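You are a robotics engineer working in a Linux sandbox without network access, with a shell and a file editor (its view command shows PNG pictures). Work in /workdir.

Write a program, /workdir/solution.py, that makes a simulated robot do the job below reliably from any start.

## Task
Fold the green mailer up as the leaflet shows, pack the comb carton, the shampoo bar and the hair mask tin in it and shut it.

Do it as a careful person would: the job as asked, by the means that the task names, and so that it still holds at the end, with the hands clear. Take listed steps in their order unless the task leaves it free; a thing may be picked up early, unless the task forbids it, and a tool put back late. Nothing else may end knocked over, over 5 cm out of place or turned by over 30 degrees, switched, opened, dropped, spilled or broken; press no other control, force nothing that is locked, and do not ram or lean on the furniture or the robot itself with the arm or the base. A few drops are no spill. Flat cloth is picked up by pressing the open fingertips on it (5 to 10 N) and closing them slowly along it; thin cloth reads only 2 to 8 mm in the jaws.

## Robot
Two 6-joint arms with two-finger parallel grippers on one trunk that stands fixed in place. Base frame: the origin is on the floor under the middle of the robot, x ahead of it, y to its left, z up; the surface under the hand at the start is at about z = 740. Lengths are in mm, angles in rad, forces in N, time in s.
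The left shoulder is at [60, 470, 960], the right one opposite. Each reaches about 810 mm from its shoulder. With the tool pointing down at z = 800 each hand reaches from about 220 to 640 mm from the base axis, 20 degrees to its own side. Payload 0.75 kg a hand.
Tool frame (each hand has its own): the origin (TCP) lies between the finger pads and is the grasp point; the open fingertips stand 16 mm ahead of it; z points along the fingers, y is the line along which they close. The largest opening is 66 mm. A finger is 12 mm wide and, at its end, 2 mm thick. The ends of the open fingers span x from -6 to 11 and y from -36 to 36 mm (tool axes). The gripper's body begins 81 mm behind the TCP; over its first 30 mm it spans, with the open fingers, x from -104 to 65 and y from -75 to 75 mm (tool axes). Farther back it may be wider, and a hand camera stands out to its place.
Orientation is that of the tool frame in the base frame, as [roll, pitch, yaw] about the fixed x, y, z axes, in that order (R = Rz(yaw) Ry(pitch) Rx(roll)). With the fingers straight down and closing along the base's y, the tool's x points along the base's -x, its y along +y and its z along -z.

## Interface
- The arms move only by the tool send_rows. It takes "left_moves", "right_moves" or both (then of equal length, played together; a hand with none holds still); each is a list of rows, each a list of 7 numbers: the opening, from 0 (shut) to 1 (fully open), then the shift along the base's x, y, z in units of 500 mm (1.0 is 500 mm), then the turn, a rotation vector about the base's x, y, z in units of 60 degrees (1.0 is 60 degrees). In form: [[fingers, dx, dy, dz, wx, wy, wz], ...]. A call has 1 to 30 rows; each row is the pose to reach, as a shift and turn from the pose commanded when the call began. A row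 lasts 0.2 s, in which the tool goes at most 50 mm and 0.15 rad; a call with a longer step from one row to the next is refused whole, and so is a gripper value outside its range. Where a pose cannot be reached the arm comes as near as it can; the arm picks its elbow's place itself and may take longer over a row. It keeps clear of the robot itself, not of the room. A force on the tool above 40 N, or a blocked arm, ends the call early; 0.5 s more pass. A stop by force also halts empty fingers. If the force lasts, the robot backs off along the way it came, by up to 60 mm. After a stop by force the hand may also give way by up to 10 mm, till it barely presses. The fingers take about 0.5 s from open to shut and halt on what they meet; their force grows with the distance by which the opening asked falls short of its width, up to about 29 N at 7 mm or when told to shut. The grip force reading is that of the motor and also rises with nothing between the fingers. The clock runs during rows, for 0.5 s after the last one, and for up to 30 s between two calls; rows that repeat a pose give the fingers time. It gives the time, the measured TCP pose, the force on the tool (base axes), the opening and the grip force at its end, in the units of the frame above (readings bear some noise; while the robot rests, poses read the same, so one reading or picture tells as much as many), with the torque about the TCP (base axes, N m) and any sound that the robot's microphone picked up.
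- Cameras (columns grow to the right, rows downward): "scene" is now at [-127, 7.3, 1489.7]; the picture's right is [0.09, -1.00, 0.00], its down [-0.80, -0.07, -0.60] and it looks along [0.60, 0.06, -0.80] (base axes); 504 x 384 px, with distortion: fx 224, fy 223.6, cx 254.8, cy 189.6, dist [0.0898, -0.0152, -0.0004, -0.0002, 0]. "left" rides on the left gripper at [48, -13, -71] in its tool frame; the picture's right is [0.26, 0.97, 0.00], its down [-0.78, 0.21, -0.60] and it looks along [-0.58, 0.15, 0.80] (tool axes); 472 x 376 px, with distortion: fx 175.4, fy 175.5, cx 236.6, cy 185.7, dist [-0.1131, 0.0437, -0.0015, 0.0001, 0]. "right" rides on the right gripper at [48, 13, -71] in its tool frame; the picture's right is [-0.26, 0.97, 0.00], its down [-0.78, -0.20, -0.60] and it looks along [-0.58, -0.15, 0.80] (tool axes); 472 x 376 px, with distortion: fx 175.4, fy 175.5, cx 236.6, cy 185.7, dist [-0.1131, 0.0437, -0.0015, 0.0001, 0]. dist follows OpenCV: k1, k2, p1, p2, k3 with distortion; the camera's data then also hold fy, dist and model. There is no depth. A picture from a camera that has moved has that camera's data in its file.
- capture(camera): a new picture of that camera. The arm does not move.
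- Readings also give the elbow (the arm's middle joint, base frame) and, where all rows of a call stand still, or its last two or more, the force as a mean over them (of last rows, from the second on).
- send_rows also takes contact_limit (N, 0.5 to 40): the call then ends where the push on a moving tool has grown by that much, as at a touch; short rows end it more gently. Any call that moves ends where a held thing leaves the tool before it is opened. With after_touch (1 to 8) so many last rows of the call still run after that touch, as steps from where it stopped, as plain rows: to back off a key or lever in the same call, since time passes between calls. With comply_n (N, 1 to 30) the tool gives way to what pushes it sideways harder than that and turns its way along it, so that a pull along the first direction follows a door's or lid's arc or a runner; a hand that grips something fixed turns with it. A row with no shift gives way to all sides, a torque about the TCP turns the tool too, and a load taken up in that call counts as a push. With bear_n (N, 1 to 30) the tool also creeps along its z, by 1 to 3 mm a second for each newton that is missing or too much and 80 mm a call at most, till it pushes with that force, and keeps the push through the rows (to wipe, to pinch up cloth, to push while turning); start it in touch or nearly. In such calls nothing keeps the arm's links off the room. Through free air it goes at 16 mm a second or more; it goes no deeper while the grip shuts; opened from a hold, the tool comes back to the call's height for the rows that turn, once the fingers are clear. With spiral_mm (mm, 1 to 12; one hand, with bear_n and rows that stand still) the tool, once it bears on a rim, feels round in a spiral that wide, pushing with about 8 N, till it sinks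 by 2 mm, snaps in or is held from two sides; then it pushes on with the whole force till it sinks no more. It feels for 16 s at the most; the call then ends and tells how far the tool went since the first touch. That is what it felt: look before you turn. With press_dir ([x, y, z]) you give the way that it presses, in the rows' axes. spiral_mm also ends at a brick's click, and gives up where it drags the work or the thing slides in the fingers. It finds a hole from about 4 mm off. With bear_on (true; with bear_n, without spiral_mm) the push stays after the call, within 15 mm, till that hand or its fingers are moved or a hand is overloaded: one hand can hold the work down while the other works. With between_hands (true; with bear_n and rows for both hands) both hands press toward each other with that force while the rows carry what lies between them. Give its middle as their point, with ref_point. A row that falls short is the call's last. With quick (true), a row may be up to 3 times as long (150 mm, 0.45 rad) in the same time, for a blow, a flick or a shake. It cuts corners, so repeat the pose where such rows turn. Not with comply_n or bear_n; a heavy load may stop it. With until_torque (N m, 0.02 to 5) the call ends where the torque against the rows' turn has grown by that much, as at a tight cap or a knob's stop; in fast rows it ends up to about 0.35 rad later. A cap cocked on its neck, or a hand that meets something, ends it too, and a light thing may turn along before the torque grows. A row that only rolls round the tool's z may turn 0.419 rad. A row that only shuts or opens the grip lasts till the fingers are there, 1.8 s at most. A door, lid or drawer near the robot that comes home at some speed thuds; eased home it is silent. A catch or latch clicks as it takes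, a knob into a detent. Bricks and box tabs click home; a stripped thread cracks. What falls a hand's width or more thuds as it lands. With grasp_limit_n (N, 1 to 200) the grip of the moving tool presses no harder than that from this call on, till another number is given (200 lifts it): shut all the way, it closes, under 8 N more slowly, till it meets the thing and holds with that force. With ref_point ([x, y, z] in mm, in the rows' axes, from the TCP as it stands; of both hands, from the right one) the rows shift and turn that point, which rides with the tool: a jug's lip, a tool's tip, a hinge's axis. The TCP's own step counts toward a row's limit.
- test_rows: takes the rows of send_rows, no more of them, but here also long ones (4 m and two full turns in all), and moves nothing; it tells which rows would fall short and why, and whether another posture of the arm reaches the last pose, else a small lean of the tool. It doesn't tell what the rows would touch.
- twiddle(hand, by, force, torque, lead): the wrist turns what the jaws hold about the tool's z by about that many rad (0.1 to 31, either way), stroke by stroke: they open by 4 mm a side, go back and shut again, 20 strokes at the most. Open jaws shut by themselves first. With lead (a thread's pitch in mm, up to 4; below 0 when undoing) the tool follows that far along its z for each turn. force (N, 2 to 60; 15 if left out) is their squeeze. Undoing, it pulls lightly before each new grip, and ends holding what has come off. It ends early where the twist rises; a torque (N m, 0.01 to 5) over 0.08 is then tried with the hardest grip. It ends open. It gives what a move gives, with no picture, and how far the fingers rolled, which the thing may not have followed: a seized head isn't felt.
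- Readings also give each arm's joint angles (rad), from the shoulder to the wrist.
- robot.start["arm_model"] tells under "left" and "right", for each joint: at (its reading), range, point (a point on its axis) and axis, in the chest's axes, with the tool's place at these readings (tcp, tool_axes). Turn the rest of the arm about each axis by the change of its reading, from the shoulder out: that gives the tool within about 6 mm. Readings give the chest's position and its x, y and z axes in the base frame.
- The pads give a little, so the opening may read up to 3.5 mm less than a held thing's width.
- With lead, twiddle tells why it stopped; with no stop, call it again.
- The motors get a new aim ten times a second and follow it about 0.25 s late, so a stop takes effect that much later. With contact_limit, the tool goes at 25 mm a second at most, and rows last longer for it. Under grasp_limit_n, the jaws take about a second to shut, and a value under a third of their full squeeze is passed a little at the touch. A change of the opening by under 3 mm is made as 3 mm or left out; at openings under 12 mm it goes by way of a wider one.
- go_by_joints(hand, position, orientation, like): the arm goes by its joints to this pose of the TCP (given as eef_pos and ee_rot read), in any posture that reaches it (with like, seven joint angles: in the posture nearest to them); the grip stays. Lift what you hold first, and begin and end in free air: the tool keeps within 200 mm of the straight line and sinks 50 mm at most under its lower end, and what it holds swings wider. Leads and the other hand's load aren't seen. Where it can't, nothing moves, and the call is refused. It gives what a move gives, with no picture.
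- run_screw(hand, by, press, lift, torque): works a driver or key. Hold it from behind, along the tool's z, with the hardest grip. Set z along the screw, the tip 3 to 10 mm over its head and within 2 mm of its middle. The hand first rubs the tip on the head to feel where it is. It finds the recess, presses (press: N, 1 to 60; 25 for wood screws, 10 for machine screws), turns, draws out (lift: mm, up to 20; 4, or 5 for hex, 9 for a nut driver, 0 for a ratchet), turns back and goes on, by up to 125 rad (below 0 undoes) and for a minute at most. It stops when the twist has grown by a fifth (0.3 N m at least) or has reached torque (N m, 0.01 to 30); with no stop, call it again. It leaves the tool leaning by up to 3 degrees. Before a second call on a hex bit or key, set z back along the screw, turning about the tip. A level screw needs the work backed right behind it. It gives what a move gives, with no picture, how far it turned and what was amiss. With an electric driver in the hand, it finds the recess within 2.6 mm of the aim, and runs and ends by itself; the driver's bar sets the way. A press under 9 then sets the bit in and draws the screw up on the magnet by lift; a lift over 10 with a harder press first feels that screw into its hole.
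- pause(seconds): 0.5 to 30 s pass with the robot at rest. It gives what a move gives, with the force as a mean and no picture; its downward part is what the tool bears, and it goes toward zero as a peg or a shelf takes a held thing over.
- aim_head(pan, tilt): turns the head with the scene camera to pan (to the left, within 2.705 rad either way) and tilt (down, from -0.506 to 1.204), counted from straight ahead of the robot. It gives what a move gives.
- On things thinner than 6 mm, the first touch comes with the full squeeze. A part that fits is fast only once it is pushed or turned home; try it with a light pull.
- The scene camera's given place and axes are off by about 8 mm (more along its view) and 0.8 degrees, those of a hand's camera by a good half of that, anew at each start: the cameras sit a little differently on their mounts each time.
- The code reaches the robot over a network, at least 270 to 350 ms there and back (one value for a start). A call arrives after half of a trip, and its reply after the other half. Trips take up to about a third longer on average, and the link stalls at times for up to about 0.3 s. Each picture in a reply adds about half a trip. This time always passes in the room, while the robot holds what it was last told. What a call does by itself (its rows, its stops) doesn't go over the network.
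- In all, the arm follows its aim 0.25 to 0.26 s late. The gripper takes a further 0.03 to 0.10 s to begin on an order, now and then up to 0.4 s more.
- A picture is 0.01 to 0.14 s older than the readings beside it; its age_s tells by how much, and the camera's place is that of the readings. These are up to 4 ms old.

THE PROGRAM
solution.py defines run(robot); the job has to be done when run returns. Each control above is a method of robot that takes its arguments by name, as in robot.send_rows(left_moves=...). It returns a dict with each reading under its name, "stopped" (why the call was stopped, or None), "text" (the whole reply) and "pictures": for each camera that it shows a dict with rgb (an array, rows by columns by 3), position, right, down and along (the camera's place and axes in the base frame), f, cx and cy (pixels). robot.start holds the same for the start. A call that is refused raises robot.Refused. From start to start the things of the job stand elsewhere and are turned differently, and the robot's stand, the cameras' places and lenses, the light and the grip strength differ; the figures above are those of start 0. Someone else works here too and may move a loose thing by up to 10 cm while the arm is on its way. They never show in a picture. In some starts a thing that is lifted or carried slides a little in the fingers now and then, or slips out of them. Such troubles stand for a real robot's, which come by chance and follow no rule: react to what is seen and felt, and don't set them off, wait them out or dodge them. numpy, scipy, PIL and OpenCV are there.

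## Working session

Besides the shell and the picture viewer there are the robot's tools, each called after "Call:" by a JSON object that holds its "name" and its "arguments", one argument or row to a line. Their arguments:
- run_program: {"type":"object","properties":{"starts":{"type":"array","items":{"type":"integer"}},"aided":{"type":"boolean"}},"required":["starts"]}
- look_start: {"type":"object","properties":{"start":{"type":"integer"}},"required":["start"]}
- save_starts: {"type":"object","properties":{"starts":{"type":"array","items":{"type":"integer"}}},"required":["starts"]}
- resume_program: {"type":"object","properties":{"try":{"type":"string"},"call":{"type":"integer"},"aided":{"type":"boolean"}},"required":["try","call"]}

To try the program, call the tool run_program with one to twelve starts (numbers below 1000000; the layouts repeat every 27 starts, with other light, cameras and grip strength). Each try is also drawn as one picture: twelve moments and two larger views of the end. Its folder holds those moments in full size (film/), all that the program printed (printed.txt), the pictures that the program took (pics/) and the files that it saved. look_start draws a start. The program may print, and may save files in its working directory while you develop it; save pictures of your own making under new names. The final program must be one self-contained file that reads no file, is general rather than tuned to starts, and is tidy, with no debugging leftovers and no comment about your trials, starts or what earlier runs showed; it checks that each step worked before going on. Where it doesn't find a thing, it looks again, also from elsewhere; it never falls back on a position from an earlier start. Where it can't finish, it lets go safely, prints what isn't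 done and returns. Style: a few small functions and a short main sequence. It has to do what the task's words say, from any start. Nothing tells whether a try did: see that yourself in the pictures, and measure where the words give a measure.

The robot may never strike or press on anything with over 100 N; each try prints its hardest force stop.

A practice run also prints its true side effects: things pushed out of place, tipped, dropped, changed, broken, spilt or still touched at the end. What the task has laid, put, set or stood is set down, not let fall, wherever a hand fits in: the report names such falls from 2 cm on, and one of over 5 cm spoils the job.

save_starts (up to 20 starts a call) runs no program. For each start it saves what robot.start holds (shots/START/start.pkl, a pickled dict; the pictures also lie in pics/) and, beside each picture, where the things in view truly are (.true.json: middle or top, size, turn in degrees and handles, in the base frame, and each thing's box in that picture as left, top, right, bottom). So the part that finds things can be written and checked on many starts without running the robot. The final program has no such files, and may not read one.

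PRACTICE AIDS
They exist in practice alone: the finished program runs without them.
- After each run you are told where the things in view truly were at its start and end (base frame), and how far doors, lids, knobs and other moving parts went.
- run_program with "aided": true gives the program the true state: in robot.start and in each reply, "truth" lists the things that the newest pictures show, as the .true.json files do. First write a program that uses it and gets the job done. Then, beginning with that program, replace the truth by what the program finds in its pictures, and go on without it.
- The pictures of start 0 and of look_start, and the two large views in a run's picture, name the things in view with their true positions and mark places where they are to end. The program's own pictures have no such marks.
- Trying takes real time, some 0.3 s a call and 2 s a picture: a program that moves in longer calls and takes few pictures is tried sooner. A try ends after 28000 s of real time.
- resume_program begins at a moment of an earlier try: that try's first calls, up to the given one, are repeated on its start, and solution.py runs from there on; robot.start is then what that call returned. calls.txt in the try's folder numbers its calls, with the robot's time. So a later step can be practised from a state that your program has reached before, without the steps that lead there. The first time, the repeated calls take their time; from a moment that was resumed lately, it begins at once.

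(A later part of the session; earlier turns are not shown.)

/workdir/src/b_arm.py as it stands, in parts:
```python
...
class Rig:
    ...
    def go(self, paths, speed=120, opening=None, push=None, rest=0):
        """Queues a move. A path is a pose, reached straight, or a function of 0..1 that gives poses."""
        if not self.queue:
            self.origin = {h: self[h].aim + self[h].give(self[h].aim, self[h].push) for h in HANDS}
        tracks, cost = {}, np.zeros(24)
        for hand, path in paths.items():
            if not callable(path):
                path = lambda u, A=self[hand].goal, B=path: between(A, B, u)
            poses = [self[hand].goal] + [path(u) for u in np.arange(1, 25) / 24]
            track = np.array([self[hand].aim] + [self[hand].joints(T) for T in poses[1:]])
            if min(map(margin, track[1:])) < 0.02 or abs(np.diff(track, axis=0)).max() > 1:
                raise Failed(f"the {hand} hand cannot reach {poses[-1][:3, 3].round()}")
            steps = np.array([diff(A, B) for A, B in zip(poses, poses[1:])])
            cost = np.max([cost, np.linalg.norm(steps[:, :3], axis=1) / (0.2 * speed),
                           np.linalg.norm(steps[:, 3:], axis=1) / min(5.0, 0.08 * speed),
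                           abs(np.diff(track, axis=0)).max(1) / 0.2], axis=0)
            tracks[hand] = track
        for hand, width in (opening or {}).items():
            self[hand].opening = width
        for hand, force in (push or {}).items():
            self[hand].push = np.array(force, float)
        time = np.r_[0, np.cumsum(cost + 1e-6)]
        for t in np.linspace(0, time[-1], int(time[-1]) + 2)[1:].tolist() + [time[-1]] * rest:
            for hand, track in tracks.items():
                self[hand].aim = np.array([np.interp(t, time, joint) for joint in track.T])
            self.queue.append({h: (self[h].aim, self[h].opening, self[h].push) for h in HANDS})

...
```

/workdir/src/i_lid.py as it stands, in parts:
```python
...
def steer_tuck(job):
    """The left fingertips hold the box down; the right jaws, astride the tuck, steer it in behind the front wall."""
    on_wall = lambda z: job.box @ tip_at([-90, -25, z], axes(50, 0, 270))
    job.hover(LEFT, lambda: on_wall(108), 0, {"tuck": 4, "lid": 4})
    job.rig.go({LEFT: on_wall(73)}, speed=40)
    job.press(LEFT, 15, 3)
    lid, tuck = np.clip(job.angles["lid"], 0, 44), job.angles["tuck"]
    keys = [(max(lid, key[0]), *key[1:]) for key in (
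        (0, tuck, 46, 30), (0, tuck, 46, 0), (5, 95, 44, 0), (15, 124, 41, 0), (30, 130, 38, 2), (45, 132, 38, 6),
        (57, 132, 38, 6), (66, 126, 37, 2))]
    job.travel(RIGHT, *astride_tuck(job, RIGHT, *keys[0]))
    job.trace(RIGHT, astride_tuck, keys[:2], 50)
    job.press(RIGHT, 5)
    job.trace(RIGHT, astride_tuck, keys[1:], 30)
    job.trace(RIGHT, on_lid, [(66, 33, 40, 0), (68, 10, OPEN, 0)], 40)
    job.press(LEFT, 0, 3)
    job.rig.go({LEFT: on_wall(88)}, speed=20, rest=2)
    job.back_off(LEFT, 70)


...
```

```bash
cd /workdir && cat src/f_walls.py src/g_sides.py
```

```text
# ------------------------------------------------ the front and back walls
# Card springs back, so each crease is bent well past its place. The right hand holds the mailer by HANDLE.

HANDLE = "right back ear"
STATION_FRONT = flat(370, -50, -142)
FRONT_AXES = axes(50, 55, -35)


def peel_handle(job):
    """One fingertip presses beside the ear's crease, the other lifts its edge by friction. Tells whether it is up."""
    rig = job.rig
    grip = lambda angle, z, shift: raised(job.box @ job.panel(HANDLE, {HANDLE: angle}) @ tip_at(
        [146.5 - shift, 88, 0], axes(2.9, 180, 270), TIP - 30 * Y), z)
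    job.hover(RIGHT, lambda: grip(-1.5, 30, 0), 60)
    top = max(a for a in range(25, 51, 5) if a == 25 or margin(rig[RIGHT].joints(grip(a, 6, 0))) > 0.06)
    rig.go({RIGHT: grip(-1.5, -1, 0)}, speed=40)
    job.press(RIGHT, 11)
    rig.run()
    rig.go({RIGHT: lambda u: grip(mix(-1.5, 2, u), -2, 2 * u)}, speed=4, opening={RIGHT: 40})
    rig.go({RIGHT: lambda u: grip(mix(2, top, u), -2, 2.5)}, speed=60)
    rig.run(grasp_limit_n=7)
    rig.go({RIGHT: grip(top, 6, 2.5)}, opening={RIGHT: rig[RIGHT].gap + 6}, push={RIGHT: [0, 0, 0]}, rest=1)
    rig.go({RIGHT: grip(top / 2, 55, 0)})
    rig.run(grasp_limit_n=200)
    job.angles[HANDLE] = 18
    job.locate({HANDLE: 12})
    return job.angles[HANDLE] > 8


def handle_grip(job, angle):
    return job.box @ job.panel(HANDLE, {HANDLE: angle}) @ tip_at([127, 88, 1.5], axes(90, 180, 270))


def take_handle(job):
    """Slips a finger under the peeled ear, pinches it and stands it up."""
    rig, R = job.rig, axes(50, 180, 270)
    low = lambda x, z: job.box @ tip_at([x, 88, z], R, finger(R, -Z, 28))
    job.travel(RIGHT, low(152, 30), 26)
    rig.go({RIGHT: low(150, 5)}, speed=60)
    rig.go({RIGHT: low(129, 5)}, speed=40, rest=2)
    rig.go({RIGHT: handle_grip(job, 40)}, speed=20, opening={RIGHT: 0}, rest=2)
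    job.pinch(RIGHT, HANDLE)
    if min(rig[RIGHT].joints(handle_grip(job, angle))[4] for angle in range(40, 91, 5)) < 0.3:
        job.carry(RIGHT, slid(job.box, 0, 0, 16), FAR_EDGE)
    rig.go({RIGHT: lambda u: handle_grip(job, mix(40, 90, u))})
    job.angles[HANDLE] = 90


def under_front_wall(job):
    """The right hand tips the blank so that a left finger gets under its front edge; then it holds the floor down."""
    rig, grip = job.rig, inv(job.box) @ job.rig[RIGHT].goal
    low = lambda y, z: job.box @ tip_at([-24, y, z], FRONT_AXES, finger(FRONT_AXES, -Z, 42))
    rig.go({RIGHT: handle_grip(job, 120)}, rest=3)
    rig.go({RIGHT: job.box @ grip})
    job.travel(LEFT, low(-150, 35), 40)
    job.tilt(RIGHT, [0, 300, 0], X, -3.2, grip)
    rig.go({LEFT: low(-148, 4)}, speed=60, rest=2)
    rig.go({LEFT: low(-117, 4)}, speed=50)
    job.tilt(RIGHT, [0, 300, 0], X, 0, grip)
    job.back_off(RIGHT, 45, 24)
    job.angles.update({"front": 10, HANDLE: 59})
    job.box = slid(job.box, -3, 4, 0)
    floor = lambda z: job.box @ tip_at([-12, 45, z], axes(25, -125, -35))
    job.travel(RIGHT, floor(85), 0)
    rig.go({RIGHT: floor(2)})
    job.press(RIGHT, 17)
    job.locate({"front": 8, HANDLE: 10})


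def raise_front_wall(job):
    """The left finger swings the wall up and presses it nearly flat on the floor, so that it stays upright."""
    rig = job.rig

    def arc(angle, opening=22):
        tip = apply(job.panel("front", {"front": angle}), [-24, np.interp(angle, [75, 135], [-117, -123]), -1])
        return job.box @ tip_at(tip, FRONT_AXES, finger(FRONT_AXES, -Z, opening + 2))
    rig.go({LEFT: lambda u: arc(mix(10, 70, u), 40)}, speed=70)
    rig.go({LEFT: arc(75)}, opening={LEFT: 22})
    job.angles["front"] = 70
    job.locate({"front": 10}, {"front": 0})
    require(job.angles["front"] > 40, "the front wall has not come up")
    rig.go({LEFT: lambda u: arc(mix(75, 135, u))}, speed=70)
    rig.go({LEFT: lambda u: arc(mix(135, 150, u))}, speed=30, rest=1)
    for force in (10, 20, 29):
        rig.go({}, push={LEFT: job.box[:3, :3] @ [0, 0.35 * force, -0.94 * force]}, rest=force // 2)
    job.angles.update({"front": 89, "left front ear": -37, "right front ear": -37})
    rig.go({LEFT: lambda u: arc(mix(145, 80, u))}, speed=100, push={LEFT: [0, 0, 0]})
    job.back_off(LEFT, 70)
    job.back_off(RIGHT, 100)
    job.locate({"front": 6, "left front ear": 8, "right front ear": 8})
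    require(job.angles["front"] > 75, "the front wall does not stay up")


def raise_back_wall(job):
    """The right hand swings the wall up by its ear, and goes on holding it; a left finger keeps the blank in place."""
    rig = job.rig
    grip = lambda angle, x=0, z=0: job.box @ pose([x, 0, z]) @ job.panel("back", {"back": angle}) @ tip_at(
        [90, 66, 39], axes(66, -90, 90))
    stop = lambda y, z: job.box @ tip_at([42, y, z], axes(50, 60, -30))
    job.travel(LEFT, stop(-105, 40), 0)
    job.hover(RIGHT, lambda: grip(0, 14, 45) @ pose([0, 0, -20]), 60, {HANDLE: 10})
    rig.go({RIGHT: grip(0, 14), LEFT: stop(-75, 10)}, speed=80)
    rig.go({RIGHT: grip(0), LEFT: stop(-64, 10)}, speed=30, opening={RIGHT: 30})
    job.pinch(RIGHT, HANDLE)
    job.angles.update({"back": 45, HANDLE: 90})
    rig.go({RIGHT: lambda u: grip(45 * u)}, speed=60, rest=4)
    job.back_off(LEFT, 100)
    swing_back(job, 70, 5)
    swing_back(job, 91, 10)
    job.press(RIGHT, 10, 8)
    swing_back(job, 46, 0)


def swing_back(job, angle, force):
    """Turns the back wall by its held ear, and presses the mailer on the table."""
    wall = lambda angle: job.box @ job.panel("back", {"back": angle})
    start = job.angles["back"]
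    grip = inv(wall(start)) @ job.rig[RIGHT].goal
    job.rig.go({RIGHT: lambda u: wall(mix(start, angle, u)) @ grip}, speed=70, push={RIGHT: [0, 0, -min(force, 7)]})
    job.press(RIGHT, force)
    job.angles["back"] = angle


def raise_walls(job):
    require(any(peel_handle(job) for _ in range(4)), "the ear could not be lifted off the table")
    take_handle(job)
    job.carry(RIGHT, STATION_FRONT, FAR_EDGE)
    job.locate()
    under_front_wall(job)
    raise_front_wall(job)
    raise_back_wall(job)


# ------------------------------------------------- the ears and side walls

STATION = {LEFT: flat(382, -60, -119), RIGHT: flat(385, 20, -78)}
# Pushing the left back ear in: its angle, the tip's height, and the tool's lean, heading and camera side.
SWEEP = np.array([(0, 35, 52, 20, 172), (28, 35, 50, 30, 163), (50, 35, 41, 40, 150), (75, 35, 34, 50, 135),
                  (100, 36, 30, 60, 120), (130, 38, 30, 72, 105), (165, 40, 38, 78, 95)], float)


def fold_back_ear(job, hand):
    """Shut fingertips push the ear in from under the lid's wing. Tells whether it has stayed in."""
    rig, s, ear = job.rig, -SIDE[hand], hand + " back ear"

    def at(angle, out=0):
        height, lean, *ways = (np.interp(angle, SWEEP[:, 0], column) for column in SWEEP.T[1:])
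        point = apply(job.panel(ear, {ear: angle}), [s * (132 + out), 59 + height, -5])
        return job.box @ tip_at(point, axes(lean, *(90 + s * (90 - np.array(ways)))))
    before = job.angles.get(ear, 0)
    job.travel(hand, raised(at(before - 16, 25), 40), 0)
    rig.go({hand: at(before - 16)})
    for start, end, wall, force in ((before - 16, 65, 92, 22), (65, 110, 82, 4), (110, 165, 92, 22)):
        if hand == LEFT:
            swing_back(job, wall, force)
        job.angles[ear] = end
        rig.go({hand: lambda u: at(mix(start, end, u))}, speed=70, rest=12 if end == 165 else 1)
    job.angles[ear] = 92
    rig.go({hand: lambda u: at(mix(165, 110, u))})
    rig.go({hand: raised(at(105), 60)})
    job.locate({"back": 3}, {ear: min(before, 50)})
    return job.angles[ear] > 70


def fold_front_ear(job, hand):
    """Pinches the ear from above and turns it in; then it draws the front wall upright by it."""
    rig, ear = job.rig, hand + " front ear"
    grip = lambda angle, up=0: raised(job.box @ job.panel(ear, {ear: angle}) @ tip_at(
        [-SIDE[hand] * 129, -110, 1.5], rot(Z, SIDE[hand] * 11) @ axes(90, 90, 0)), up)
    job.hover(hand, lambda: grip(job.angles[ear], 45), 44, {ear: 8, "front": 3})
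    start, front = job.angles[ear], job.angles["front"]
    rig.go({hand: grip(start)}, speed=60)
    job.pinch(hand, ear)
    job.angles[ear] = 85
    rig.go({hand: lambda u: grip(mix(start, 162, u))}, rest=12)
    rig.go({hand: lambda u: grip(mix(162, 85, u))})
    job.angles["front"] = 92
    rig.go({hand: grip(85)}, speed=40)
    job.pinch(hand, ear)
    rig.go({}, opening={hand: 14}, rest=2)
    rig.go({hand: grip(85, 45)})
    job.angles["front"] = front


def fold_ears(job, hand):
    require(any(fold_back_ear(job, hand) for _ in range(2)), f"the {hand} back ear does not stay in")
    if hand == LEFT:
        swing_back(job, 50, 2)
    fold_front_ear(job, hand)


def at_side(job, hand, x, z, lean, opening):
    """The tool with its inner fingertip x out from the middle and z high, leaning outwards; and its opening."""
    s = -SIDE[hand]
    R = rot(X, 8) @ axes(lean, 90 + 90 * s, 90 - s * np.interp(lean, [0, 30, 43], [0, 35, 90]))
    return job.box @ tip_at([s * x, -10, z], R, finger(R, -s * X, opening)), opening


def curl_side(job, hand):
    """The other hand tips the mailer; the fingers get under the side, stand it up and bend it over the ears."""
    rig, s, other = job.rig, -SIDE[hand], HANDS[hand == LEFT]
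    grip = inv(job.box) @ rig[other].goal
    arc = [(96 + r * cos(angle), r * sin(angle), 43, 0)
           for angle, r in ((12, 132), (28, 126), (42, 110), (55, 85), (68, 62), (80, 58), (92, 55))]
    job.travel(hand, *at_side(job, hand, 262, 45, 43, 0))
    job.tilt(other, [-s * 93, 0, 0], Y, -s * 5, grip)
    job.trace(hand, at_side, [(262, 45, 43, 0), (258, 5, 43, 0), (230, 5, 43, 0), arc[0]], 50, 1)
    job.tilt(other, [-s * 93, 0, 0], Y, 0, grip)
    job.angles[hand + " outer"] = 90
    job.trace(hand, at_side, arc, 100, 3)
    rig.go({}, rest=4)
    job.trace(hand, at_side, [arc[-1], (100, 112, 34, 0), (98, 114, 30, 64)], 100)
    job.angles.update({hand + " top": 65, hand + " inner": 14, hand + " front ear": 90, hand + " back ear": 90})
    job.trace(hand, at_side, [(98, 114, 30, 64), (75, 110, 28, 64), (52, 97, 25, 64), (38, 80, 22, 64)], 100, 3)


def lock_side(job, hand):
    """The jaws bring the inner wall against the outer one, and push it down with a light grip till its tabs click."""
    rig = job.rig
    job.locate({"back": 3, hand + " outer": 3, hand + " top": 5, hand + " inner": 5})
    job.trace(hand, at_side, [(38, 80, 22, 64), (58, 82, 18, 42), (59, 66, 12, 39), (61, 57, 8, 36)], 60, 3)
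    rig.go({}, rest=6)
    job.trace(hand, at_side, [(61, 57, 8, 36), (52, 42, 4, 45), (53, 26, 0, 44), (62, 20, 0, 35), (72, 20, 0, 24)], 80, 3)
    rig.run()
    rig.heard = ""
    for force in (200, 6, 200, 4):
        rig.go({hand: at_side(job, hand, 82, 22, 0, 13)[0]}, speed=30, opening={hand: 13}, push={hand: [0, 0, 0]}, rest=3)
        rig.run(grasp_limit_n=200)
        rig.squeeze(hand, force)
        rig.go({hand: at_side(job, hand, 84, 17, 0, 9)[0]}, speed=20, push={hand: [0, 0, -13]}, rest=6)
        with suppress(Stopped):
            rig.run()
        if rig.heard.count("click") >= 2:
            break
    job.back_off(hand, 95, 30)
    rig.run(grasp_limit_n=200)
    job.angles.update({hand + " outer": 90, hand + " top": 85, hand + " inner": 95})
    job.travel(hand, on_side(job, hand, 105), 0)
    job.locate({"back": 2}, {hand + " outer": 48, hand + " top": 40, hand + " inner": 70})
    require(job.angles[hand + " outer"] > 80, f"the {hand} wall's tabs do not hold")


def on_side(job, hand, z):
    return job.box @ tip_at([-SIDE[hand] * 86, -8, z], axes(20, 90, 90 + 90 * SIDE[hand]))


def press_side(job, hand):
    """Shut fingertips press a side wall's tabs all the way home."""
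    job.hover(hand, lambda: on_side(job, hand, 105), 0)
    job.rig.go({hand: on_side(job, hand, 75)}, speed=40)
    job.press(hand, 18, 6)
    with suppress(Stopped):
        job.rig.run()
    job.rig.go({hand: on_side(job, hand, 105)}, push={hand: [0, 0, 0]})


def fold_left_side(job):
    """The right hand holds the back wall, and leans it back where the lid's wing is in the way."""
    job.carry(RIGHT, STATION[LEFT], lift=6)
    job.watch(LEFT)
    swing_back(job, 92, 22)
    job.locate({}, {"back": 20})
    require(job.angles["back"] > 80, "the back wall has not come up")
    fold_ears(job, LEFT)
    swing_back(job, 80, 4)
    job.locate({"back": 4})
    curl_side(job, LEFT)
    swing_back(job, 90, 12)
    lock_side(job, LEFT)


def fold_right_side(job):
    """The left hand takes the mailer over, by its finished wall."""
    job.hover(LEFT, lambda: at_side(job, LEFT, 73.5, 105, 0, 30)[0], 30, {HANDLE: 10})
    job.rig.go({LEFT: at_side(job, LEFT, 73.5, 22, 0, 30)[0]}, speed=70)
    job.pinch(LEFT, "left wall", WALL)
    job.back_off(RIGHT, 70, 16)
    job.angles[HANDLE] = 62
    job.locate({"back": 4, HANDLE: 10})
    job.carry(LEFT, STATION[LEFT], lift=2)
    job.press(LEFT, 10)
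    job.locate()
    fold_ears(job, RIGHT)
    job.park(RIGHT)
    job.carry(LEFT, STATION[RIGHT])
    job.press(LEFT, 6)
    job.watch(RIGHT)
    job.locate({"back": 3})
    curl_side(job, RIGHT)
    lock_side(job, RIGHT)
    job.angles.update({"front": 89, "back": 89})
    job.park(RIGHT)
    job.carry(LEFT, STATION_LID)
    job.back_off(LEFT, 90, 30)
    job.watch(LEFT)
    press_side(job, RIGHT)
    job.park(RIGHT)
    press_side(job, LEFT)
    job.watch(LEFT)
```

```bash
cd /workdir && cat src/h_pack.py; cat dev.py; cat build.sh; cat e40.py; cat dry.py; cat mc.py
```

```text
# -------------------------------------------------------- moving the goods

HOVER, CARRY = 60, 32
HUB = [(340, 0), (370, -35), (310, -30), (310, 30), (390, 10)]
STORE = [(x, y) for y in (-640, -770, -705) for x in (350, 480)]
OUTSIDE = np.vstack([HULL] + [[2.5 + x * (5 + 0.28 * d), y * out, 16 - d] for d in (0, 10, 20, 35, 55)
                              for out in (33, 35 + 0.44 * d) for x in (-1, 0, 1) for y in (-1, 1)])


def find(job, name, hand):
    """Looks for a good on the table with the head's camera, then with a hand's from two sides."""
    for camera, roll in (("scene", 0), ("scene", 90), (hand, 0), (hand, 90)):
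        if camera == hand or roll:
            middle = job.goods.get(name, flat(430, 150, 0))[:3, 3]
            T = view_pose(job.rig[hand], middle, 330, 10, 0, roll * SIDE[hand])
            job.travel(hand, parked(hand) if T is None or camera != hand else T, OPEN)
        found = find_good(name, *job.shot(camera))
        if found is not None:
            job.goods[name] = found
            return
    raise Failed(f"the {name} was not found")


def clearance(job, T, name):
    """How far the open hand at T stays from the other goods, the robot's stand and the table's far side."""
    points = apply(T, OUTSIDE)
    high = points[points[:, 2] > TABLE + 40]
    gaps = [high[high[:, 2] < 860, 0].min(initial=999) - 195, max(640, T[0, 3] + 90) - high[:, 0].max()]
    for other in job.goods.keys() - {name}:
        beside = abs(apply(inv(job.goods[other]), points)) - np.multiply(GOODS[other], [0.5, 0.5, 1])
        gaps.append(np.linalg.norm(np.maximum(beside, 0), axis=1).min())
    return min(gaps)


def level_way(arm, start, grip, goal):
    """The tool's path that carries a thing straight and level, turning it the way that the joints allow."""
    a, b = arm.joints(start @ grip), arm.joints(goal @ grip)
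    heading = lambda u: (true_tool(arm.name, mix(a, b, u), arm.errors) @ inv(grip))[:3, 0]
    return lambda u: raised(pose(mix(start[:3, 3], goal[:3, 3], u), frame(Z, heading(u))) @ grip, CARRY)


def plan_move(job, hand, name, goals, grips):
    """The best (pose of the good, grip, goal) for moving it in one go; or None."""
    arm = job.rig[hand]

    def cost(T):
        room = min(margin(arm.joints(raised(T, z))) for z in (0, HOVER))
        gap = clearance(job, T, name) if room > 0.05 else 0
        return np.inf if gap < 2 else -60 * min(room, 0.5) - 2 * min(gap, 14)
    sources, plans = [slid(job.goods[name], 0, 0, yaw) for yaw in range(0, 360, 20 if name == TIN else 180)], []
    for lean, shift in grips:
        grip = tip_at([shift, 0, 10], axes(lean, 180, 0), TIP - 5 * Z)
        ends = [(cost(goal @ grip) + 0.05 * apart(pose(goals[0][:3, 3]), pose(goal[:3, 3])), goal) for goal in goals]
        for source in sources:
            price, roll = cost(source @ grip) + 0.3 * abs(lean) + 0.5 * shift, arm.joints(source @ grip)[5]
            plans += [(price + more + 2 * abs(arm.joints(goal @ grip)[5] - roll), source, grip, goal)
                      for more, goal in ends if price + more < np.inf]
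    for _, *plan in sorted(plans, key=lambda plan: plan[0]):
        way = level_way(arm, *plan)
        if min(margin(arm.joints(way(u))) for u in np.linspace(0, 1, 12)) > 0.05:
            return plan
    return None


def holds(job, hand, name):
    job.rig.run()
    return -7 < job.rig[hand].gap - GOODS[name][1] < 5


def grasp(job, hand, name, T):
    """Comes down to T, takes the good gently and lifts it. Tells whether it is held."""
    rig = job.rig
    rig.go({hand: by_joints(rig[hand], raised(T, HOVER))})
    rig.go({hand: raised(T, 25)}, speed=70)
    rig.go({hand: T}, speed=50, rest=1)
    rig.squeeze(hand, 8)
    rig.go({hand: raised(T, CARRY)}, speed=70, rest=2)
    return holds(job, hand, name)


def pick(job, hand, name, goals, grips):
    """Takes a good so that it can be set down at one of the goals. Gives the plan, or None if there is none."""
    aside = 0
    for _ in range(7):
        plan = plan_move(job, hand, name, goals, grips)
        if plan is None:
            job.park(hand)
            return None
        source, grip, goal = plan
        job.travel(hand, between(raised(source @ grip, HOVER), parked(hand), aside), OPEN)
        seen = find_good(name, *job.shot(hand), source[:2, 3], (140, 140))
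        if seen is None:
            find(job, name, hand)
            aside = (aside + 0.1) % 0.3
            continue
        job.goods[name] = seen
        seen = pose(seen[:3, 3], source[:3, :3]) if name == TIN else min(
            (seen, slid(seen, 0, 0, 180)), key=lambda T: apart(T, source))
        if apart(seen, source) < 8 and grasp(job, hand, name, seen @ grip):
            return seen, grip, goal
    raise Failed(f"the {name} could not be picked up")


def set_down(job, hand, name, goal, grip, spare):
    """Tells whether the good was still in the jaws when it got there."""
    job.rig.go({hand: goal @ grip}, speed=50, rest=2)
    held = holds(job, hand, name)
    job.rig.go({}, opening={hand: min(OPEN, GOODS[name][1] + spare)}, rest=3)
    job.rig.run(grasp_limit_n=200)
    return held


def shift(job, hand, name, spots, leans=(0, 12, -12, 25, -25, 35, 45)):
    """Moves a good to one of some spots on the table. Tells whether this hand can."""
    goals = [pose([*spot, TABLE + 2], rot(Z, yaw)) for spot in spots for yaw in range(0, 360, 20)]
    grips = [(lean, along) for lean in leans for along in (0, 25)[:1 + (name == COMB)]]
    for _ in range(4):
        plan = pick(job, hand, name, goals, grips)
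        if plan is None:
            return False
        _, grip, goal = plan
        job.rig.go({hand: level_way(job.rig[hand], *plan)}, speed=150)
        done = holds(job, hand, name) and set_down(job, hand, name, goal, grip, 14)
        job.rig.go({hand: raised(goal @ grip, HOVER)})
        job.park(hand)
        if done:
            job.goods[name] = raised(goal, -2)
            return True
        find(job, name, hand)
    raise Failed(f"the {name} keeps slipping from the fingers")


def draw_near(job, name):
    """Drags a good that cannot be gripped towards the nearer shoulder, with the fingertips on its top."""
    rig, hand = job.rig, LEFT if job.goods[name][1, 3] > 0 else RIGHT

    def touch(good, nearer):
        top = apply(good, GOODS[name][2] * Z)
        away = (top - shoulder(hand)) * [1, 1, 0]
        lean = np.interp(np.linalg.norm(away) - nearer, [560, 700], [15, 44])
        return tip_at(top - nearer * unit(away), leaning(hand, top, lean))
    job.travel(hand, raised(touch(job.goods[name], 30), HOVER), 16)
    seen = find_good(name, *job.shot(hand), job.goods[name][:2, 3], (20, 20))
    if seen is not None:
        far = np.clip(np.linalg.norm((seen[:3, 3] - shoulder(hand))[:2]) - 565, 40, 100)
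        rig.go({hand: raised(touch(seen, 6), 20)})
        rig.go({hand: touch(seen, 6)}, speed=30)
        job.press(hand, 5, 4)
        rig.go({hand: lambda u: touch(seen, 6 + far * u)}, speed=40, rest=2)
        job.back_off(hand, HOVER)
    job.park(hand)
    find(job, name, hand)


def free_of_goods(job, spots, name, distance):
    return [spot for spot in spots if all(np.linalg.norm(job.goods[other][:2, 3] - spot) > distance
                                          for other in job.goods.keys() - {name})]


def store(job, name, spots):
    """Brings a good to one of some spots on the right; the left hand fetches what the right one cannot reach."""
    spots = free_of_goods(job, spots, name, 125)[:2]
    for _ in range(4):
        if shift(job, RIGHT, name, spots, (0, 12, -12, 25, -25)):
            return
        if job.goods[name][1, 3] > -200 and not job.angles:
            shift(job, LEFT, name, free_of_goods(job, HUB, name, 110))
        if shift(job, RIGHT, name, spots):
            return
        draw_near(job, name)
    raise Failed(f"the {name} cannot be reached")


def set_aside(job):
    """Moves the goods out of the way of the folding, to bare table."""
    for name in GOODS:
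        find(job, name, LEFT)
    picture, camera = job.shot("scene")
    wood, patch = colour_mask(picture, "wood"), grid(np.linspace(-70, 70, 8), np.linspace(-70, 70, 8), [TABLE])
    job.bare = [spot for spot in STORE if sample(wood, project(picture, camera, patch + [*spot, 0])).mean() > 0.9]
    for name in sorted(GOODS, key=lambda name: np.linalg.norm(job.goods[name][:2, 3] - HUB[0])):
        store(job, name, job.bare)


def put_in(job, name, height, plan):
    """Carries a held good in over the right wall and sets it down. Tells whether it is in the box."""
    rig, (source, grip, goal) = job.rig, plan
    goal = inv(job.box) @ goal
    at = lambda x, y, z: job.box @ pose([x, y, z], goal[:3, :3])
    rig.go({RIGHT: level_way(rig[RIGHT], source, grip, at(245, -50, 0))}, speed=150)
    rig.go({RIGHT: at(235, -50, 88) @ grip})
    rig.settle(RIGHT)
    job.locate()
    if not holds(job, RIGHT, name):
        return False
    rig.go({RIGHT: at(0, -28, 88) @ grip}, rest=1)
    held = holds(job, RIGHT, name)
    if held:
        held = set_down(job, RIGHT, name, job.box @ goal, grip, 6)
        rig.go({RIGHT: at(0, goal[1, 3], height + 22) @ grip}, speed=50)
        rig.go({RIGHT: at(0, -28, 88) @ grip}, speed=70)
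    inside = held or height_in_box(job, name, (height, CARD)) is not None
    rig.go({RIGHT: at(235, -50, 88) @ grip}, speed=150)
    return inside


def height_in_box(job, name, heights):
    """The height, of some, at which the hands' cameras see a good lie in the box; or None."""
    for hand in (RIGHT, LEFT):
        shot = job.shot(hand)
        for height in heights:
            seen = find_good(name, *shot, job.box[:2, 3], (70, 70), TABLE + height)
            if seen is not None and (abs(apply(inv(job.box), seen[:3, 3])[:2]) < [70, 45]).all():
                return height
    return None


def pack_good(job, name, height):
    """Sets a good in the middle of the box, on what lies there up to a height."""
    y, over, yaws, lean = (-5, 3, (0, 180), 0) if name == COMB else (-2, 1, (90,), -12)
    for _ in range(5):
        goals = [job.box @ pose([0, y, height + over], rot(Z, yaw)) for yaw in yaws]
        plan = pick(job, RIGHT, name, goals, [(lean, 0)])
        if plan is None:
            store(job, name, job.bare)
        elif put_in(job, name, height, plan):
            return
        else:
            job.park(RIGHT)
            find(job, name, RIGHT)
    raise Failed(f"the {name} could not be brought into the box")


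def pack(job):
    height = CARD
    for name in GOODS:
        pack_good(job, name, height)
        height += GOODS[name][2]
    for hand in HANDS:
        job.park(hand)


# ---- development helpers
np.set_printoptions(precision=1,suppress=True,linewidth=200)
import pickle, base64, zlib, traceback, sys
class Spy:
    """Counts calls, logs replies and truth."""
    def __init__(s,robot,n=0):
        s.r=robot; s.start=robot.start; s.Refused=robot.Refused; s.n=n; s.log=[]; s.truth={}; s.note(robot.start); s.t=robot.start.get('t',0)
    def note(s,o):
        for t in o.get('truth') or []: s.truth[t['name'].replace('green mailer ','')]=dict(t,n=s.n)
    def __getattr__(s,name):
        f=getattr(s.r,name)
        def call(**k):
            o=f(**k); s.n+=1; s.note(o); s.t=o.get('t',s.t)
            s.log.append((s.n,name,k,o))
            if name in('send_rows','go_by_joints'):
                extra=[l for l in o['text'].split('\n') if not l.startswith(('t:','left_','right_','chest','head','left joints allow','right joints allow'))]
                if extra: print('   [%d]'%s.n,extra)
            return o
        return call
SHORT={'front wall':'F','back wall':'B','left front ear':'lfe','right front ear':'rfe','left back ear':'lbe','right back ear':'rbe','left outer wall':'LO','left wall top':'LT','left inner wall':'LI','right outer wall':'RO','right wall top':'RT','right inner wall':'RI','lid':'lid','left lid wing':'lw','right lid wing':'rw','tuck flap':'tuck'}
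OUT=[]
def say(*a):
    OUT.append(' '.join(str(x) for x in a)); print(*a)
def tell(rig,label='',cams=(),B=None,flush=True):
    if flush: rig.run()
    r=rig.robot; n0=r.n-(0 if flush else 1)
    for c in cams: rig.look(c)
    T=r.truth; m=T.get('green mailer')
    s='[%d %.0fs] %s '%(r.n,r.t,label)
    if m: s+='box%s %d t%d%s | '%([int(v) for v in m['centre']],m['yaw'],m['tilt'],'' if m['n']>=n0 else '?')
    s+=' '.join('%s%d'%(v,T[k]['now']) for k,v in SHORT.items() if k in T and T[k]['n']>=n0 and abs(T[k]['now'])>=1)
    for sd,a in (('left','L'),('right','R')):
        v=[T.get(sd+k) for k in (' outer wall',' wall top',' inner wall')]
        if all(v) and min(t['n'] for t in v)>=n0 and sum(t['now'] for t in v)>250:
            o,t,i=np.cumsum([t['now'] for t in v]); s+=' %stab%.1f/%.1f'%(a,93+71*cos(o)+7*cos(t)+70*cos(i),1.5+71*sin(o)+7*sin(t)+70*sin(i))
    if B is not None and m:
        for g in GOODS:
            t=T.get(g)
            if t and t['n']>n0 and np.hypot(*np.subtract(t['centre'],m['centre'])[:2])<110: s+=' %s%s t%d'%(g[:4],apply(inv(flat(*m['centre'][:2],m['yaw'])),t['centre']).astype(int),t['tilt'])
    for h in HANDS:
        a=rig[h]
        if a.tool[2,3]<950: s+=' | %s %s e%s F%s g%.0f'%(h[0],np.round(apply(inv(B) if B is not None else np.eye(4),apply(a.tool,TIPDEV))).astype(int),np.round((inv(B)[:3,:3] if B is not None else np.eye(3))@diff(a.goal,a.tool)[:3]).astype(int),np.round(a.force).astype(int),a.gap)
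    say(s)
TIPDEV=np.array([2.5,0,16.])
STATES={}
def keep(rig,**k):
    r=rig.robot; rig.robot=None; rep=rig.reply; rig.reply=None
    STATES[r.n]=pickle.dumps(dict(rig=rig,**k)); rig.robot=r; rig.reply=rep; say('KEPT at call',r.n)
class _U(pickle.Unpickler):
    def find_class(s,m,n): return globals()[n] if n in ('Rig','Arm','Survey','Mailer','Job') else super().find_class(m,n)
def dev(robot,fn):
    import io
    sys.modules.setdefault(__name__,type(sys)(__name__)).__dict__.update({k:v for k,v in globals().items() if isinstance(v,type)})
    st=globals().get('RESUME')
    spy=Spy(robot,st[0] if st else 0)
    try:
        if st:
            k=_U(io.BytesIO(zlib.decompress(base64.b64decode(st[1])))).load(); k['rig'].robot=spy; k['rig'].reply=robot.start; fn(**k)
        else: fn(Rig(spy))
    except Exception: say('EXC',str(sys.exc_info()[1])[:90],[(f.name,f.lineno) for f in traceback.extract_tb(sys.exc_info()[2])[2:]])
    pickle.dump(STATES,open('states.pkl','wb')); pickle.dump(spy.log,open('log.pkl','wb')); open('out.txt','w').write('\n'.join(OUT)+'\n')
    print('\n'*3000)

DRY=False
def _note(self,label,*cams):
    tell(self.rig,label,cams,self.box)
LONG={'front':'front wall','back':'back wall','tuck':'tuck flap','lid':'lid'}
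for _s in ('left','right'): LONG.update({_s+' front ear':_s+' front ear',_s+' back ear':_s+' back ear',_s+' outer':_s+' outer wall',_s+' top':_s+' wall top',_s+' inner':_s+' inner wall',_s+' wing':_s+' lid wing'})
_real_locate=Job.locate
_fit=fit_mailer; FITS=[]
def fit_mailer(*a):
    r=_fit(*a); FITS.append(r); return r
def _locate(self,doubts={},undone={}):
    if DRY: return True
    B0=self.box; n0=self.rig.robot.n; del FITS[:]
    try: _real_locate(self,doubts,undone)
    finally:
        T=self.rig.robot.truth; m=T.get('green mailer')
        s='   [%d] moved %s fit%.2f'%(self.rig.robot.n,local(B0,self.box)[[0,1,5]],max([f[2] for f in FITS] or [0]))
        if m and m['n']>n0 and hasattr(self,'gauge'): s+=' err%s'%local(self.gauge@flat(m['centre'][0],m['centre'][1],m['yaw']),self.box)[[0,1,5]]
        for n in {**doubts,**undone}: t=T.get(LONG[n]); s+=' %s %.0f(%s)'%(SHORT[LONG[n]],self.angles.get(n,0),'%.0f'%t['now'] if t and t['n']>n0 else '?')
        if undone and len(FITS)>1: s+=' ALT %+.2f '%(FITS[1][2]-FITS[0][2])+' '.join('%s%.0f'%(SHORT[LONG[n]],FITS[1][1][n]) for n in undone)
        say(s); tell(self.rig,sys._getframe(1).f_code.co_name.replace('hover',sys._getframe(2).f_code.co_name),(),self.box,False)
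Arm.tool=property(lambda s:true_tool(s.name,s.q,s.errors))
_read=Arm.read
def _rd(s,r): _read(s,r); s.force=np.array(r[s.name+'_wrist_force'])
Arm.read=_rd
def newjob(rig):
    j=Job(rig)
    rig.look('scene'); m=rig.robot.truth['green mailer']; j.gauge=j.box@inv(flat(m['centre'][0],m['centre'][1],m['yaw'])); say('gauge',local(flat(m['centre'][0],m['centre'][1],m['yaw']),j.box)[[0,1,5]],'t',rig.robot.t)
    return j
_find_good=find_good; CUR=[None]
def find_good(name,*a):
    G=_find_good(name,*a); self=CUR[0]
    if DRY or self is None: return G
    t=self.rig.robot.truth.get(name); s='   [%d] %s '%(self.rig.robot.n,name)
    if G is None: s+='NOT SEEN'
    else:
        if name in self.goods: s+='moved %s'%diff(self.goods[name],G)[:2]
        if t and t['n']>=self.rig.robot.n and hasattr(self,'gauge'): e=diff(self.gauge@flat(*t['centre'][:2],t['yaw']),G); s+=' err%s %.0f'%(e[:2],0 if name==TIN else (e[5]+90)%180-90)
    say(s); return G
Job.note=_note; Job.locate=_locate
def _wrap(name):
    f=globals()[name]
    def g(job,*a,**k):
        CUR[0]=job
        if not DRY: say('>>',name,*[x for x in a if isinstance(x,str)]); keep(job.rig,j=job)
        else: tell(job.rig,'before '+name)
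        r=f(job,*a,**k)
        if r is not None and not r: say('FALSE',name)
        return r
    globals()[name]=g
for _n in 'set_aside raise_walls peel_handle take_handle under_front_wall raise_front_wall raise_back_wall fold_left_side fold_right_side fold_back_ear fold_front_ear curl_side lock_side press_side pack pack_good shut crease_tuck fold_wing shut_lid steer_tuck press_lid'.split(): _wrap(_n)
STEPS=[(n,globals()[f.__name__]) for n,f in STEPS]
_go0=Rig.go; MG={}
def _go1(self,paths,*a,**k):
    n0=len(self.queue); _go0(self,paths,*a,**k)
    for h in paths:
        q=min((row[h][0] for row in self.queue[n0:]),key=margin)
        if margin(q)<0.1 and not DRY:
            f=sys._getframe(1)
            while f.f_code.co_name in('travel','hover','trace','park','back_off','watch','carry','tilt'): f=f.f_back
            say('MARGIN',f.f_code.co_name,h[0],'%.2f'%margin(q),np.degrees(q).astype(int))
Rig.go=_go1
#!/bin/bash
cat src/*.py dev.py "$@" > solution.py
cat src/*.py dev.py > lib.py
def main(rig,j=None):
    j=j or newjob(rig)
    for name,step in STEPS[globals().get('FROM',0):]: step(j)
    if not DRY: j.note('end','scene',LEFT,RIGHT)
def run(robot): dev(robot,main)
# dry.py exp.py [RUN CALL]: plays an experiment on an ideal robot and reports the least clearances
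import sys,pickle,glob,io
src=''.join(open(f).read() for f in sorted(glob.glob('src/*.py'))+['dev.py',sys.argv[1]]); open('/tmp/dry_src.py','w').write(src); exec(compile(src,'/tmp/dry_src.py','exec'))
h=open('hand.py').read(); exec(h[h.index('def boxpts'):])
from scipy.spatial import cKDTree
DRY=True; require=lambda *a:None
import json
def ideal(n):
    d={}
    for f in glob.glob(f'shots/{n}/pics/*.true.json'):
        t=json.load(open(f)); d.update({x['name']:x for x in (t if isinstance(t,list) else t.get('things',t))})
    class R: start=pickle.load(open(f'shots/{n}/start.pkl','rb'))
    rig=Rig(R); j=Job.__new__(Job); j.rig=rig; j.angles={}; P=lambda t:flat(*t['centre'][:2],t['yaw'])
    for h in HANDS: rig[h].q=rig[h].aim=inverse(h,parked(h))
    j.box=P(d['green mailer']); j.goods={g:P(d[g]) for g in GOODS if g in d}; j.head_error=np.eye(4)
    return dict(rig=rig,j=j)
def _dn(s,n,f=draw_near):
    f(s,n); G=s.goods[n]; a=(G[:3,3]-shoulder(LEFT))*[1,1,0]; s.goods[n]=pose(-unit(a)*np.clip(np.linalg.norm(a)-565,40,100))@G; print("DRAG",end=" ")
draw_near=_dn; Rig.squeeze=lambda s,h,f:setattr(s[h],'opening',0)
find=lambda s,n,h:None; holds=lambda s,h,n:True; Job.shot=lambda s,c:(None,None)
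find_good=lambda name,*a:JOB[0].goods[name]; colour_mask=lambda *a:np.ones((9,9)); project=lambda p,c,x:x[:,:2]*0+3
k={}
LOW={}; WORST=[9,'']; ROWS=[0]; ANG={}; 
def dry_run(self,**o):
    q,self.queue=self.queue,[]; ROWS[0]+=len(q)
    for row in q:
        P={}
        for h in HANDS:
            T=true_tool(h,row[h][0],self[h].errors); H=handpts(row[h][1]); p=P[h]=apply(T,np.vstack(list(H.values()))); m=(p[:,2]>780)&(p[:,2]<850)
            for n,v in ((h[0]+'.margin',_margin(row[h][0])*100),(h[0]+'.plat',p[m,0].min(initial=999)),(h[0]+'.far',-p[:,0].max()),(h[0]+'.low',apply(T,np.vstack([H[k] for k in('rail','mount','cam')]))[:,2].min()-740)): LOW[n]=min(LOW.get(n,1e9),v)
            if _margin(row[h][0])<min(.15,WORST[0]): WORST[:]=_margin(row[h][0]),h[0]+str(np.degrees(row[h][0]).astype(int))
        LOW['hh']=min(LOW.get('hh',1e9),cKDTree(P[LEFT]).query(P[RIGHT][::3])[0].min())
    for h in HANDS: self[h].q=self[h].aim.copy()
Rig.run=dry_run; Rig.look=lambda s,c:s.run()
_margin=margin
JOB=[k.get('j')]; _ji=Job.__init__
def ji(s,*a): _ji(s,*a); JOB[0]=s
Job.__init__=ji; _go=Rig.go; HIT={}
def go(self,paths,*a,**kw):
    n0=len(self.queue); _go(self,paths,*a,**kw); j=JOB[0]
    if j is None: return
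    for h in HANDS:
        if h not in paths: continue
        if not globals().get('NOHIT'):
          for c in [c for row in self.queue[n0:][::-2] for c in clear(inv(j.box)@true_tool(h,row[h][0],self[h].errors),self[h].opening,j.angles,lim=10) if not c.startswith('fing') or not any(w in c for w in('ear','outer','top','inner'))]:
            n,v=c.rsplit(' ',1); 
            if h in paths and len(paths)==1: HIT[h[0]+'.'+n]=min(HIT.get(h[0]+'.'+n,99),int(v))
Rig.go=go
def tell(rig,label='',cams=(),B=None):
    rig.run(); bad={k:int(v) for k,v in LOW.items() if v<{'margin':5,'plat':195,'far':-700,'low':20,'hh':30}[k.split('.')[-1]]}
    bad.update(HIT); HIT.clear()
    if bad: print('%5.0fs'%(ROWS[0]*.2),label,bad,WORST[1])
    WORST[:]=9,''
    LOW.clear()
def keep(rig,**k): tell(rig,'keep')
say=lambda *a: print(*a) if not str(a[0]).startswith('  ') else None
if sys.argv[2]=='L': KS=[(n,lambda n=n:ideal(n)) for n in map(int,sys.argv[3:] or range(27))]
else: KS=[(0,lambda:_U(io.BytesIO(pickle.load(open(glob.glob(f'runs/{sys.argv[2]}*')[0]+'/states.pkl','rb'))[int(sys.argv[3])])).load())]
for n,f in KS:
    k=f(); JOB[0]=k['j']; ROWS[0]=0
    try: main(**k); tell(k['rig'],'end'); print(n,'rows time %.0f'%(ROWS[0]*.2))
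    except Failed as e: print(n,'FAILED',e,traceback.extract_tb(e.__traceback__)[-2].name,traceback.extract_tb(e.__traceback__)[-2].lineno)
# mc.py N : least joint margins per function, with random calibration errors and a mailer that lies a little off
import sys,glob,pickle,json
N=int(sys.argv[1]); sys.argv=['dry.py','e40.py','L']
s=open('dry.py').read(); exec(s[:s.index("if sys.argv[2]=='L'")])
Rig.go=_go0; rng=np.random.default_rng(1); RES={}
def run0(self,**o):
    self.queue=[]
    for h in HANDS: self[h].q=self[h].aim.copy()
Rig.run=run0; tell=lambda *a,**k:None; say=lambda *a:None
def caller():
    f=sys._getframe(2)
    while f.f_code.co_name in('travel','hover','trace','park','back_off','watch','carry','tilt'): f=f.f_back
    return '%s:%d'%(f.f_code.co_name,f.f_lineno)
M=[9,None]
def margin(q):
    m=_margin(q)
    if sys._getframe(1).f_code.co_name=='go':
        if m<M[0]: M[:]=m,q
        return 1
    return m
def go(self,paths,*a,**k):
    M[:]=9,None; c=caller()
    try: _go0(self,paths,*a,**k)
    except Failed: M[0]=-1
    if M[1] is not None: RES.setdefault(c+' '+''.join(h[0] for h in paths),[]).append(tuple(M))
Rig.go=go
def loc(self,*a):
    if not hasattr(self,'nom') or apart(self.box,self.last)>15: self.nom=self.box
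    self.box=self.last=slid(self.nom,*(rng.normal(size=3)*[7,7,3.5])) if rng.random()<0.5 else self.box
Job.locate=loc
for i in range(N):
    k=ideal(i%27); j=k['j']; JOB[0]=j
    for h in HANDS: j.rig[h].errors=rng.normal(size=18)*ERROR_SPREAD*np.r_[[.7]*6,[.5]*12]
    j.goods={g:flat(*sp,rng.uniform(0,180)) for g,sp in zip(GOODS,[(350,-770),(350,-640),(480,-640)])}; j.bare=STORE
    try:
        for name,step in STEPS[1:]: step(j)
    except Failed as e: print(i,e)
for c,v in RES.items():
    m=np.array([x[0] for x in v])
    if m.min()<0.08: print(c,'n',len(m),'bad',(m<0.02).sum(),'min %.2f med %.2f'%(m.min(),np.median(m)),np.degrees(v[m.argmin()][1]).astype(int))
```

```bash
cd /workdir && sed -i 's/np.clip(job.angles\["lid"\], 0, 44), job.angles\["tuck"\]/np.clip(job.angles.get("lid", 0), 0, 44), job.angles["tuck"]/' src/i_lid.py && (time python3 dry.py e40.py L 0) 2>&1 | tail -30; (time python3 mc.py 54) 2>&1 | tail -30
```

```text
  145s before raise_front_wall {'l.fing-front': 5, 'r.fing-floor': 9, 'r.fing-back': 9} 
  157s before raise_back_wall {'l.fing-front': 0, 'l.rail-front': 0, 'l.rail-left front ear': 0, 'l.cam-front': 9} 
  178s before fold_left_side {'l.low': 17, 'r.low': 16, 'r.cam-lid': 0, 'r.cam-right wing': 0, 'r.fing-back': 0, 'r.fing-lid': 0, 'r.fing-right wing': 0, 'r.rail-lid': 0, 'r.rail-right wing': 0, 'r.body-lid': 0, 'r.body-tuck': 0, 'r.body-right wing': 0, 'r.mount-right front ear': 7, 'r.mount-lid': 0, 'r.mount-tuck': 2, 'r.mount-right wing': 1} 
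  189s before fold_back_ear {'r.fing-back': 1, 'r.fing-lid': 2, 'r.fing-right wing': 5, 'r.rail-lid': 7, 'r.rail-right wing': 0, 'r.cam-lid': 0, 'r.cam-tuck': 5, 'r.cam-right wing': 0, 'r.mount-front': 9, 'r.mount-right front ear': 6} 
  206s before fold_front_ear {'hh': 26, 'r.mount-front': 9, 'r.mount-right front ear': 6, 'r.cam-lid': 0, 'r.cam-right wing': 0, 'r.fing-back': 0, 'r.fing-lid': 0, 'r.fing-right wing': 0, 'r.rail-lid': 0, 'r.rail-right wing': 0, 'r.body-lid': 0, 'r.body-tuck': 0, 'r.body-right wing': 0, 'r.mount-lid': 5, 'r.mount-tuck': 4, 'r.mount-right wing': 8} 
  238s before curl_side {'l.fing-front': 0} 
  255s before lock_side {'l.low': 19, 'r.mount-right front ear': 9} 
  277s before fold_right_side {'l.rail-left inner': 9} 
  298s before fold_front_ear {'hh': 24, 'r.fing-right wing': 9} 
  333s before curl_side {'hh': 26, 'r.fing-front': 0, 'r.fing-right wing': 9, 'r.rail-tuck': 4, 'l.fing-front': 0} 
  348s before lock_side {'r.low': 19} 
  377s before press_side {'r.rail-right inner': 9, 'l.cam-lid': 0, 'l.cam-left wing': 1} 
  417s before pack_good {'r.rail-lid': 0, 'r.fing-front': 8, 'r.fing-lid': 6} 
  482s before crease_tuck {'l.fing-front': 4} 
  505s before fold_wing {'r.rail-right wing': 5, 'r.fing-tuck': 0} 
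FALSE fold_wing
  520s before fold_wing {'r.fing-right wing': 0, 'r.rail-right wing': 0, 'r.fing-lid': 1, 'r.cam-right wing': 5, 'r.mount-right wing': 2} 
FALSE fold_wing
  554s before fold_wing {'r.fing-right wing': 0, 'r.rail-right wing': 0, 'r.fing-lid': 1, 'r.cam-right wing': 5, 'r.mount-right wing': 2, 'r.fing-front': 4} 
FALSE fold_wing
  569s before fold_wing {'l.fing-left wing': 0, 'l.rail-left wing': 0, 'l.fing-lid': 1, 'l.cam-left wing': 5, 'l.mount-left wing': 2} 
FALSE fold_wing
  593s before shut_lid {'l.fing-left wing': 0, 'l.rail-left wing': 0, 'l.fing-lid': 1, 'l.cam-left wing': 5, 'l.mount-left wing': 2} 
  614s before press_lid {'r.fing-tuck': 0, 'r.fing-lid': 0, 'r.rail-tuck': 0, 'r.cam-tuck': 0} 
  633s end {'r.rail-tuck': 0, 'r.fing-tuck': 0} 
0 rows time 633

real	0m50.849s
user	0m50.874s
sys	0m0.079s
take_handle:981 r n 54 bad 1 min -0.00 med 0.57 [ 21  70  39  42  93 -27]
take_handle:982 r n 54 bad 1 min -0.05 med 0.60 [ 21  73  38  42  91 -28]
take_handle:983 r n 54 bad 1 min -0.05 med 0.60 [ 21  72  38  42  91 -28]
take_handle:984 r n 54 bad 1 min -0.01 med 0.61 [ 23  70  43  43  88 -29]
take_handle:988 r n 54 bad 0 min 0.04 med 0.36 [ 24  67  46  41  87 -29]
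fold_back_ear:1094 l n 54 bad 3 min -0.18 med 0.20 [  30   80   10   49   76 -107]
fold_back_ear:1095 l n 54 bad 3 min -0.24 med 0.15 [  32   83   10   49   72 -109]
fold_back_ear:1100 l n 162 bad 3 min -0.24 med 0.24 [  32   84   10   49   72 -109]
fold_front_ear:1118 r n 54 bad 0 min 0.07 med 0.26 [  59   27  103   -1   38 -170]
crease_tuck:1509 r n 54 bad 1 min -0.00 med 0.32 [ 43  32 123 175  67 -89]
crease_tuck:1510 r n 54 bad 1 min -0.00 med 0.32 [ 43  31 124 175  66 -89]

real	2m40.665s
user	2m39.505s
sys	0m0.434s
```

```bash
cd /workdir && sed -i 's/if min(map(margin, track\[1:\])) < 0.02 or/if min(map(margin, track[1:])) < -0.08 or/' src/b_arm.py && grep -n "0.08 or" src/b_arm.py && ./build.sh e40.py && cat an.py | head -50
```

```text
123:            if min(map(margin, track[1:])) < -0.08 or abs(np.diff(track, axis=0)).max() > 1:
# an.py [RUN] : one compact story per start
import sys,glob,re
run=sys.argv[1] if len(sys.argv)>1 else sorted(glob.glob('runs/*'))[-1][5:8]
def val(l,k):
    m=re.search(r'(?<![A-Za-z])'+k+r'(-?\d+)',l.split('|')[1] if '|' in l else ''); return m[1] if m else '_'
KEYS={'peel_handle':'rbe','raise_front_wall':'F','fold_left_side':'B F','fold_back_ear':'lbe rbe','lock_side':'LT RT','put_in':'','steered':'lid tuck','steer_tuck':'lid tuck lw rw','press_side':'LT RT','end':'lid tuck F B LT RT lw rw'}
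for d in sorted(glob.glob(f'runs/{run}_*')):
    try: L=open(d+'/out.txt').read().splitlines()
    except Exception: print(d,'no log'); continue
    o=[]; kept=[]; step=''
    for l in L:
        m=re.match(r'\[(\d+) (\d+)s\] (.*?) box',l)
        if m:
            lab=m[3]; k=KEYS.get(lab)
            if k: o.append(''.join(w[0] for w in lab.split('_'))+':'+'/'.join(val(l,x) for x in k.split()))
            if lab=='end': o.append(m[2]+'s')
            g=re.findall(r'(?:comb|sham|hair)\[.*?\] t\d+',l)
            if g and lab=='steer_tuck' and not any('comb[' in x or 'hair[' in x for x in o): o.append(re.sub(r'\[ +','[',re.sub(' +',' ',' '.join(g))))
        m=re.search(r'\[(\d+)\] moved (\[.*?\]).*fit([\d.]+)(?: err(\[.*?\]))?',l)
        if m:
            f=lambda s:max(abs(float(x)) for x in s[1:-1].split())
            if float(m[3])<0.5 or f(m[2])>12 or (m[4] and f(m[4])>5): o.append('{%s mv%.0f fit%s err%s}'%(m[1],f(m[2]),m[3],'%.0f'%f(m[4]) if m[4] else '?'))
        if 'ALT' in l and float(re.search(r'ALT (\S+)',l)[1])>0: o.append('A'+re.search(r'ALT (\S+)',l)[1].replace('0.','.'))
        if 'NOT SEEN' in l or l.startswith(('EXC','FALSE')): o.append('\n  '+l.strip()[:260]+'\n  ')
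        if l.startswith('MARGIN') and not l.split()[1] in 'grasp pick shift set_down peel_handle'.split(): o.append('M:'+'/'.join(l.split()[1:4]))
        if l.startswith('>>'): step=l[3:]
        if l.startswith('KEPT'): kept.append(step+'@'+l.split()[-1])
    P=[l.strip() for l in open(d+'/printed.txt') if re.match(r'   \[\d+\] \[',l)]
    extra=[l[:150] for l in P if 'left the tool' not in l and 'heard: click' not in l]
    bad=any(l.startswith(('EXC','FALSE')) for l in L)
    print(d[5:],' '.join(o),'clicks',[l[1:l.index(']')] for l in P for _ in range(l.count('click'))],kept[-4:] if bad else '',*extra[:4])
```

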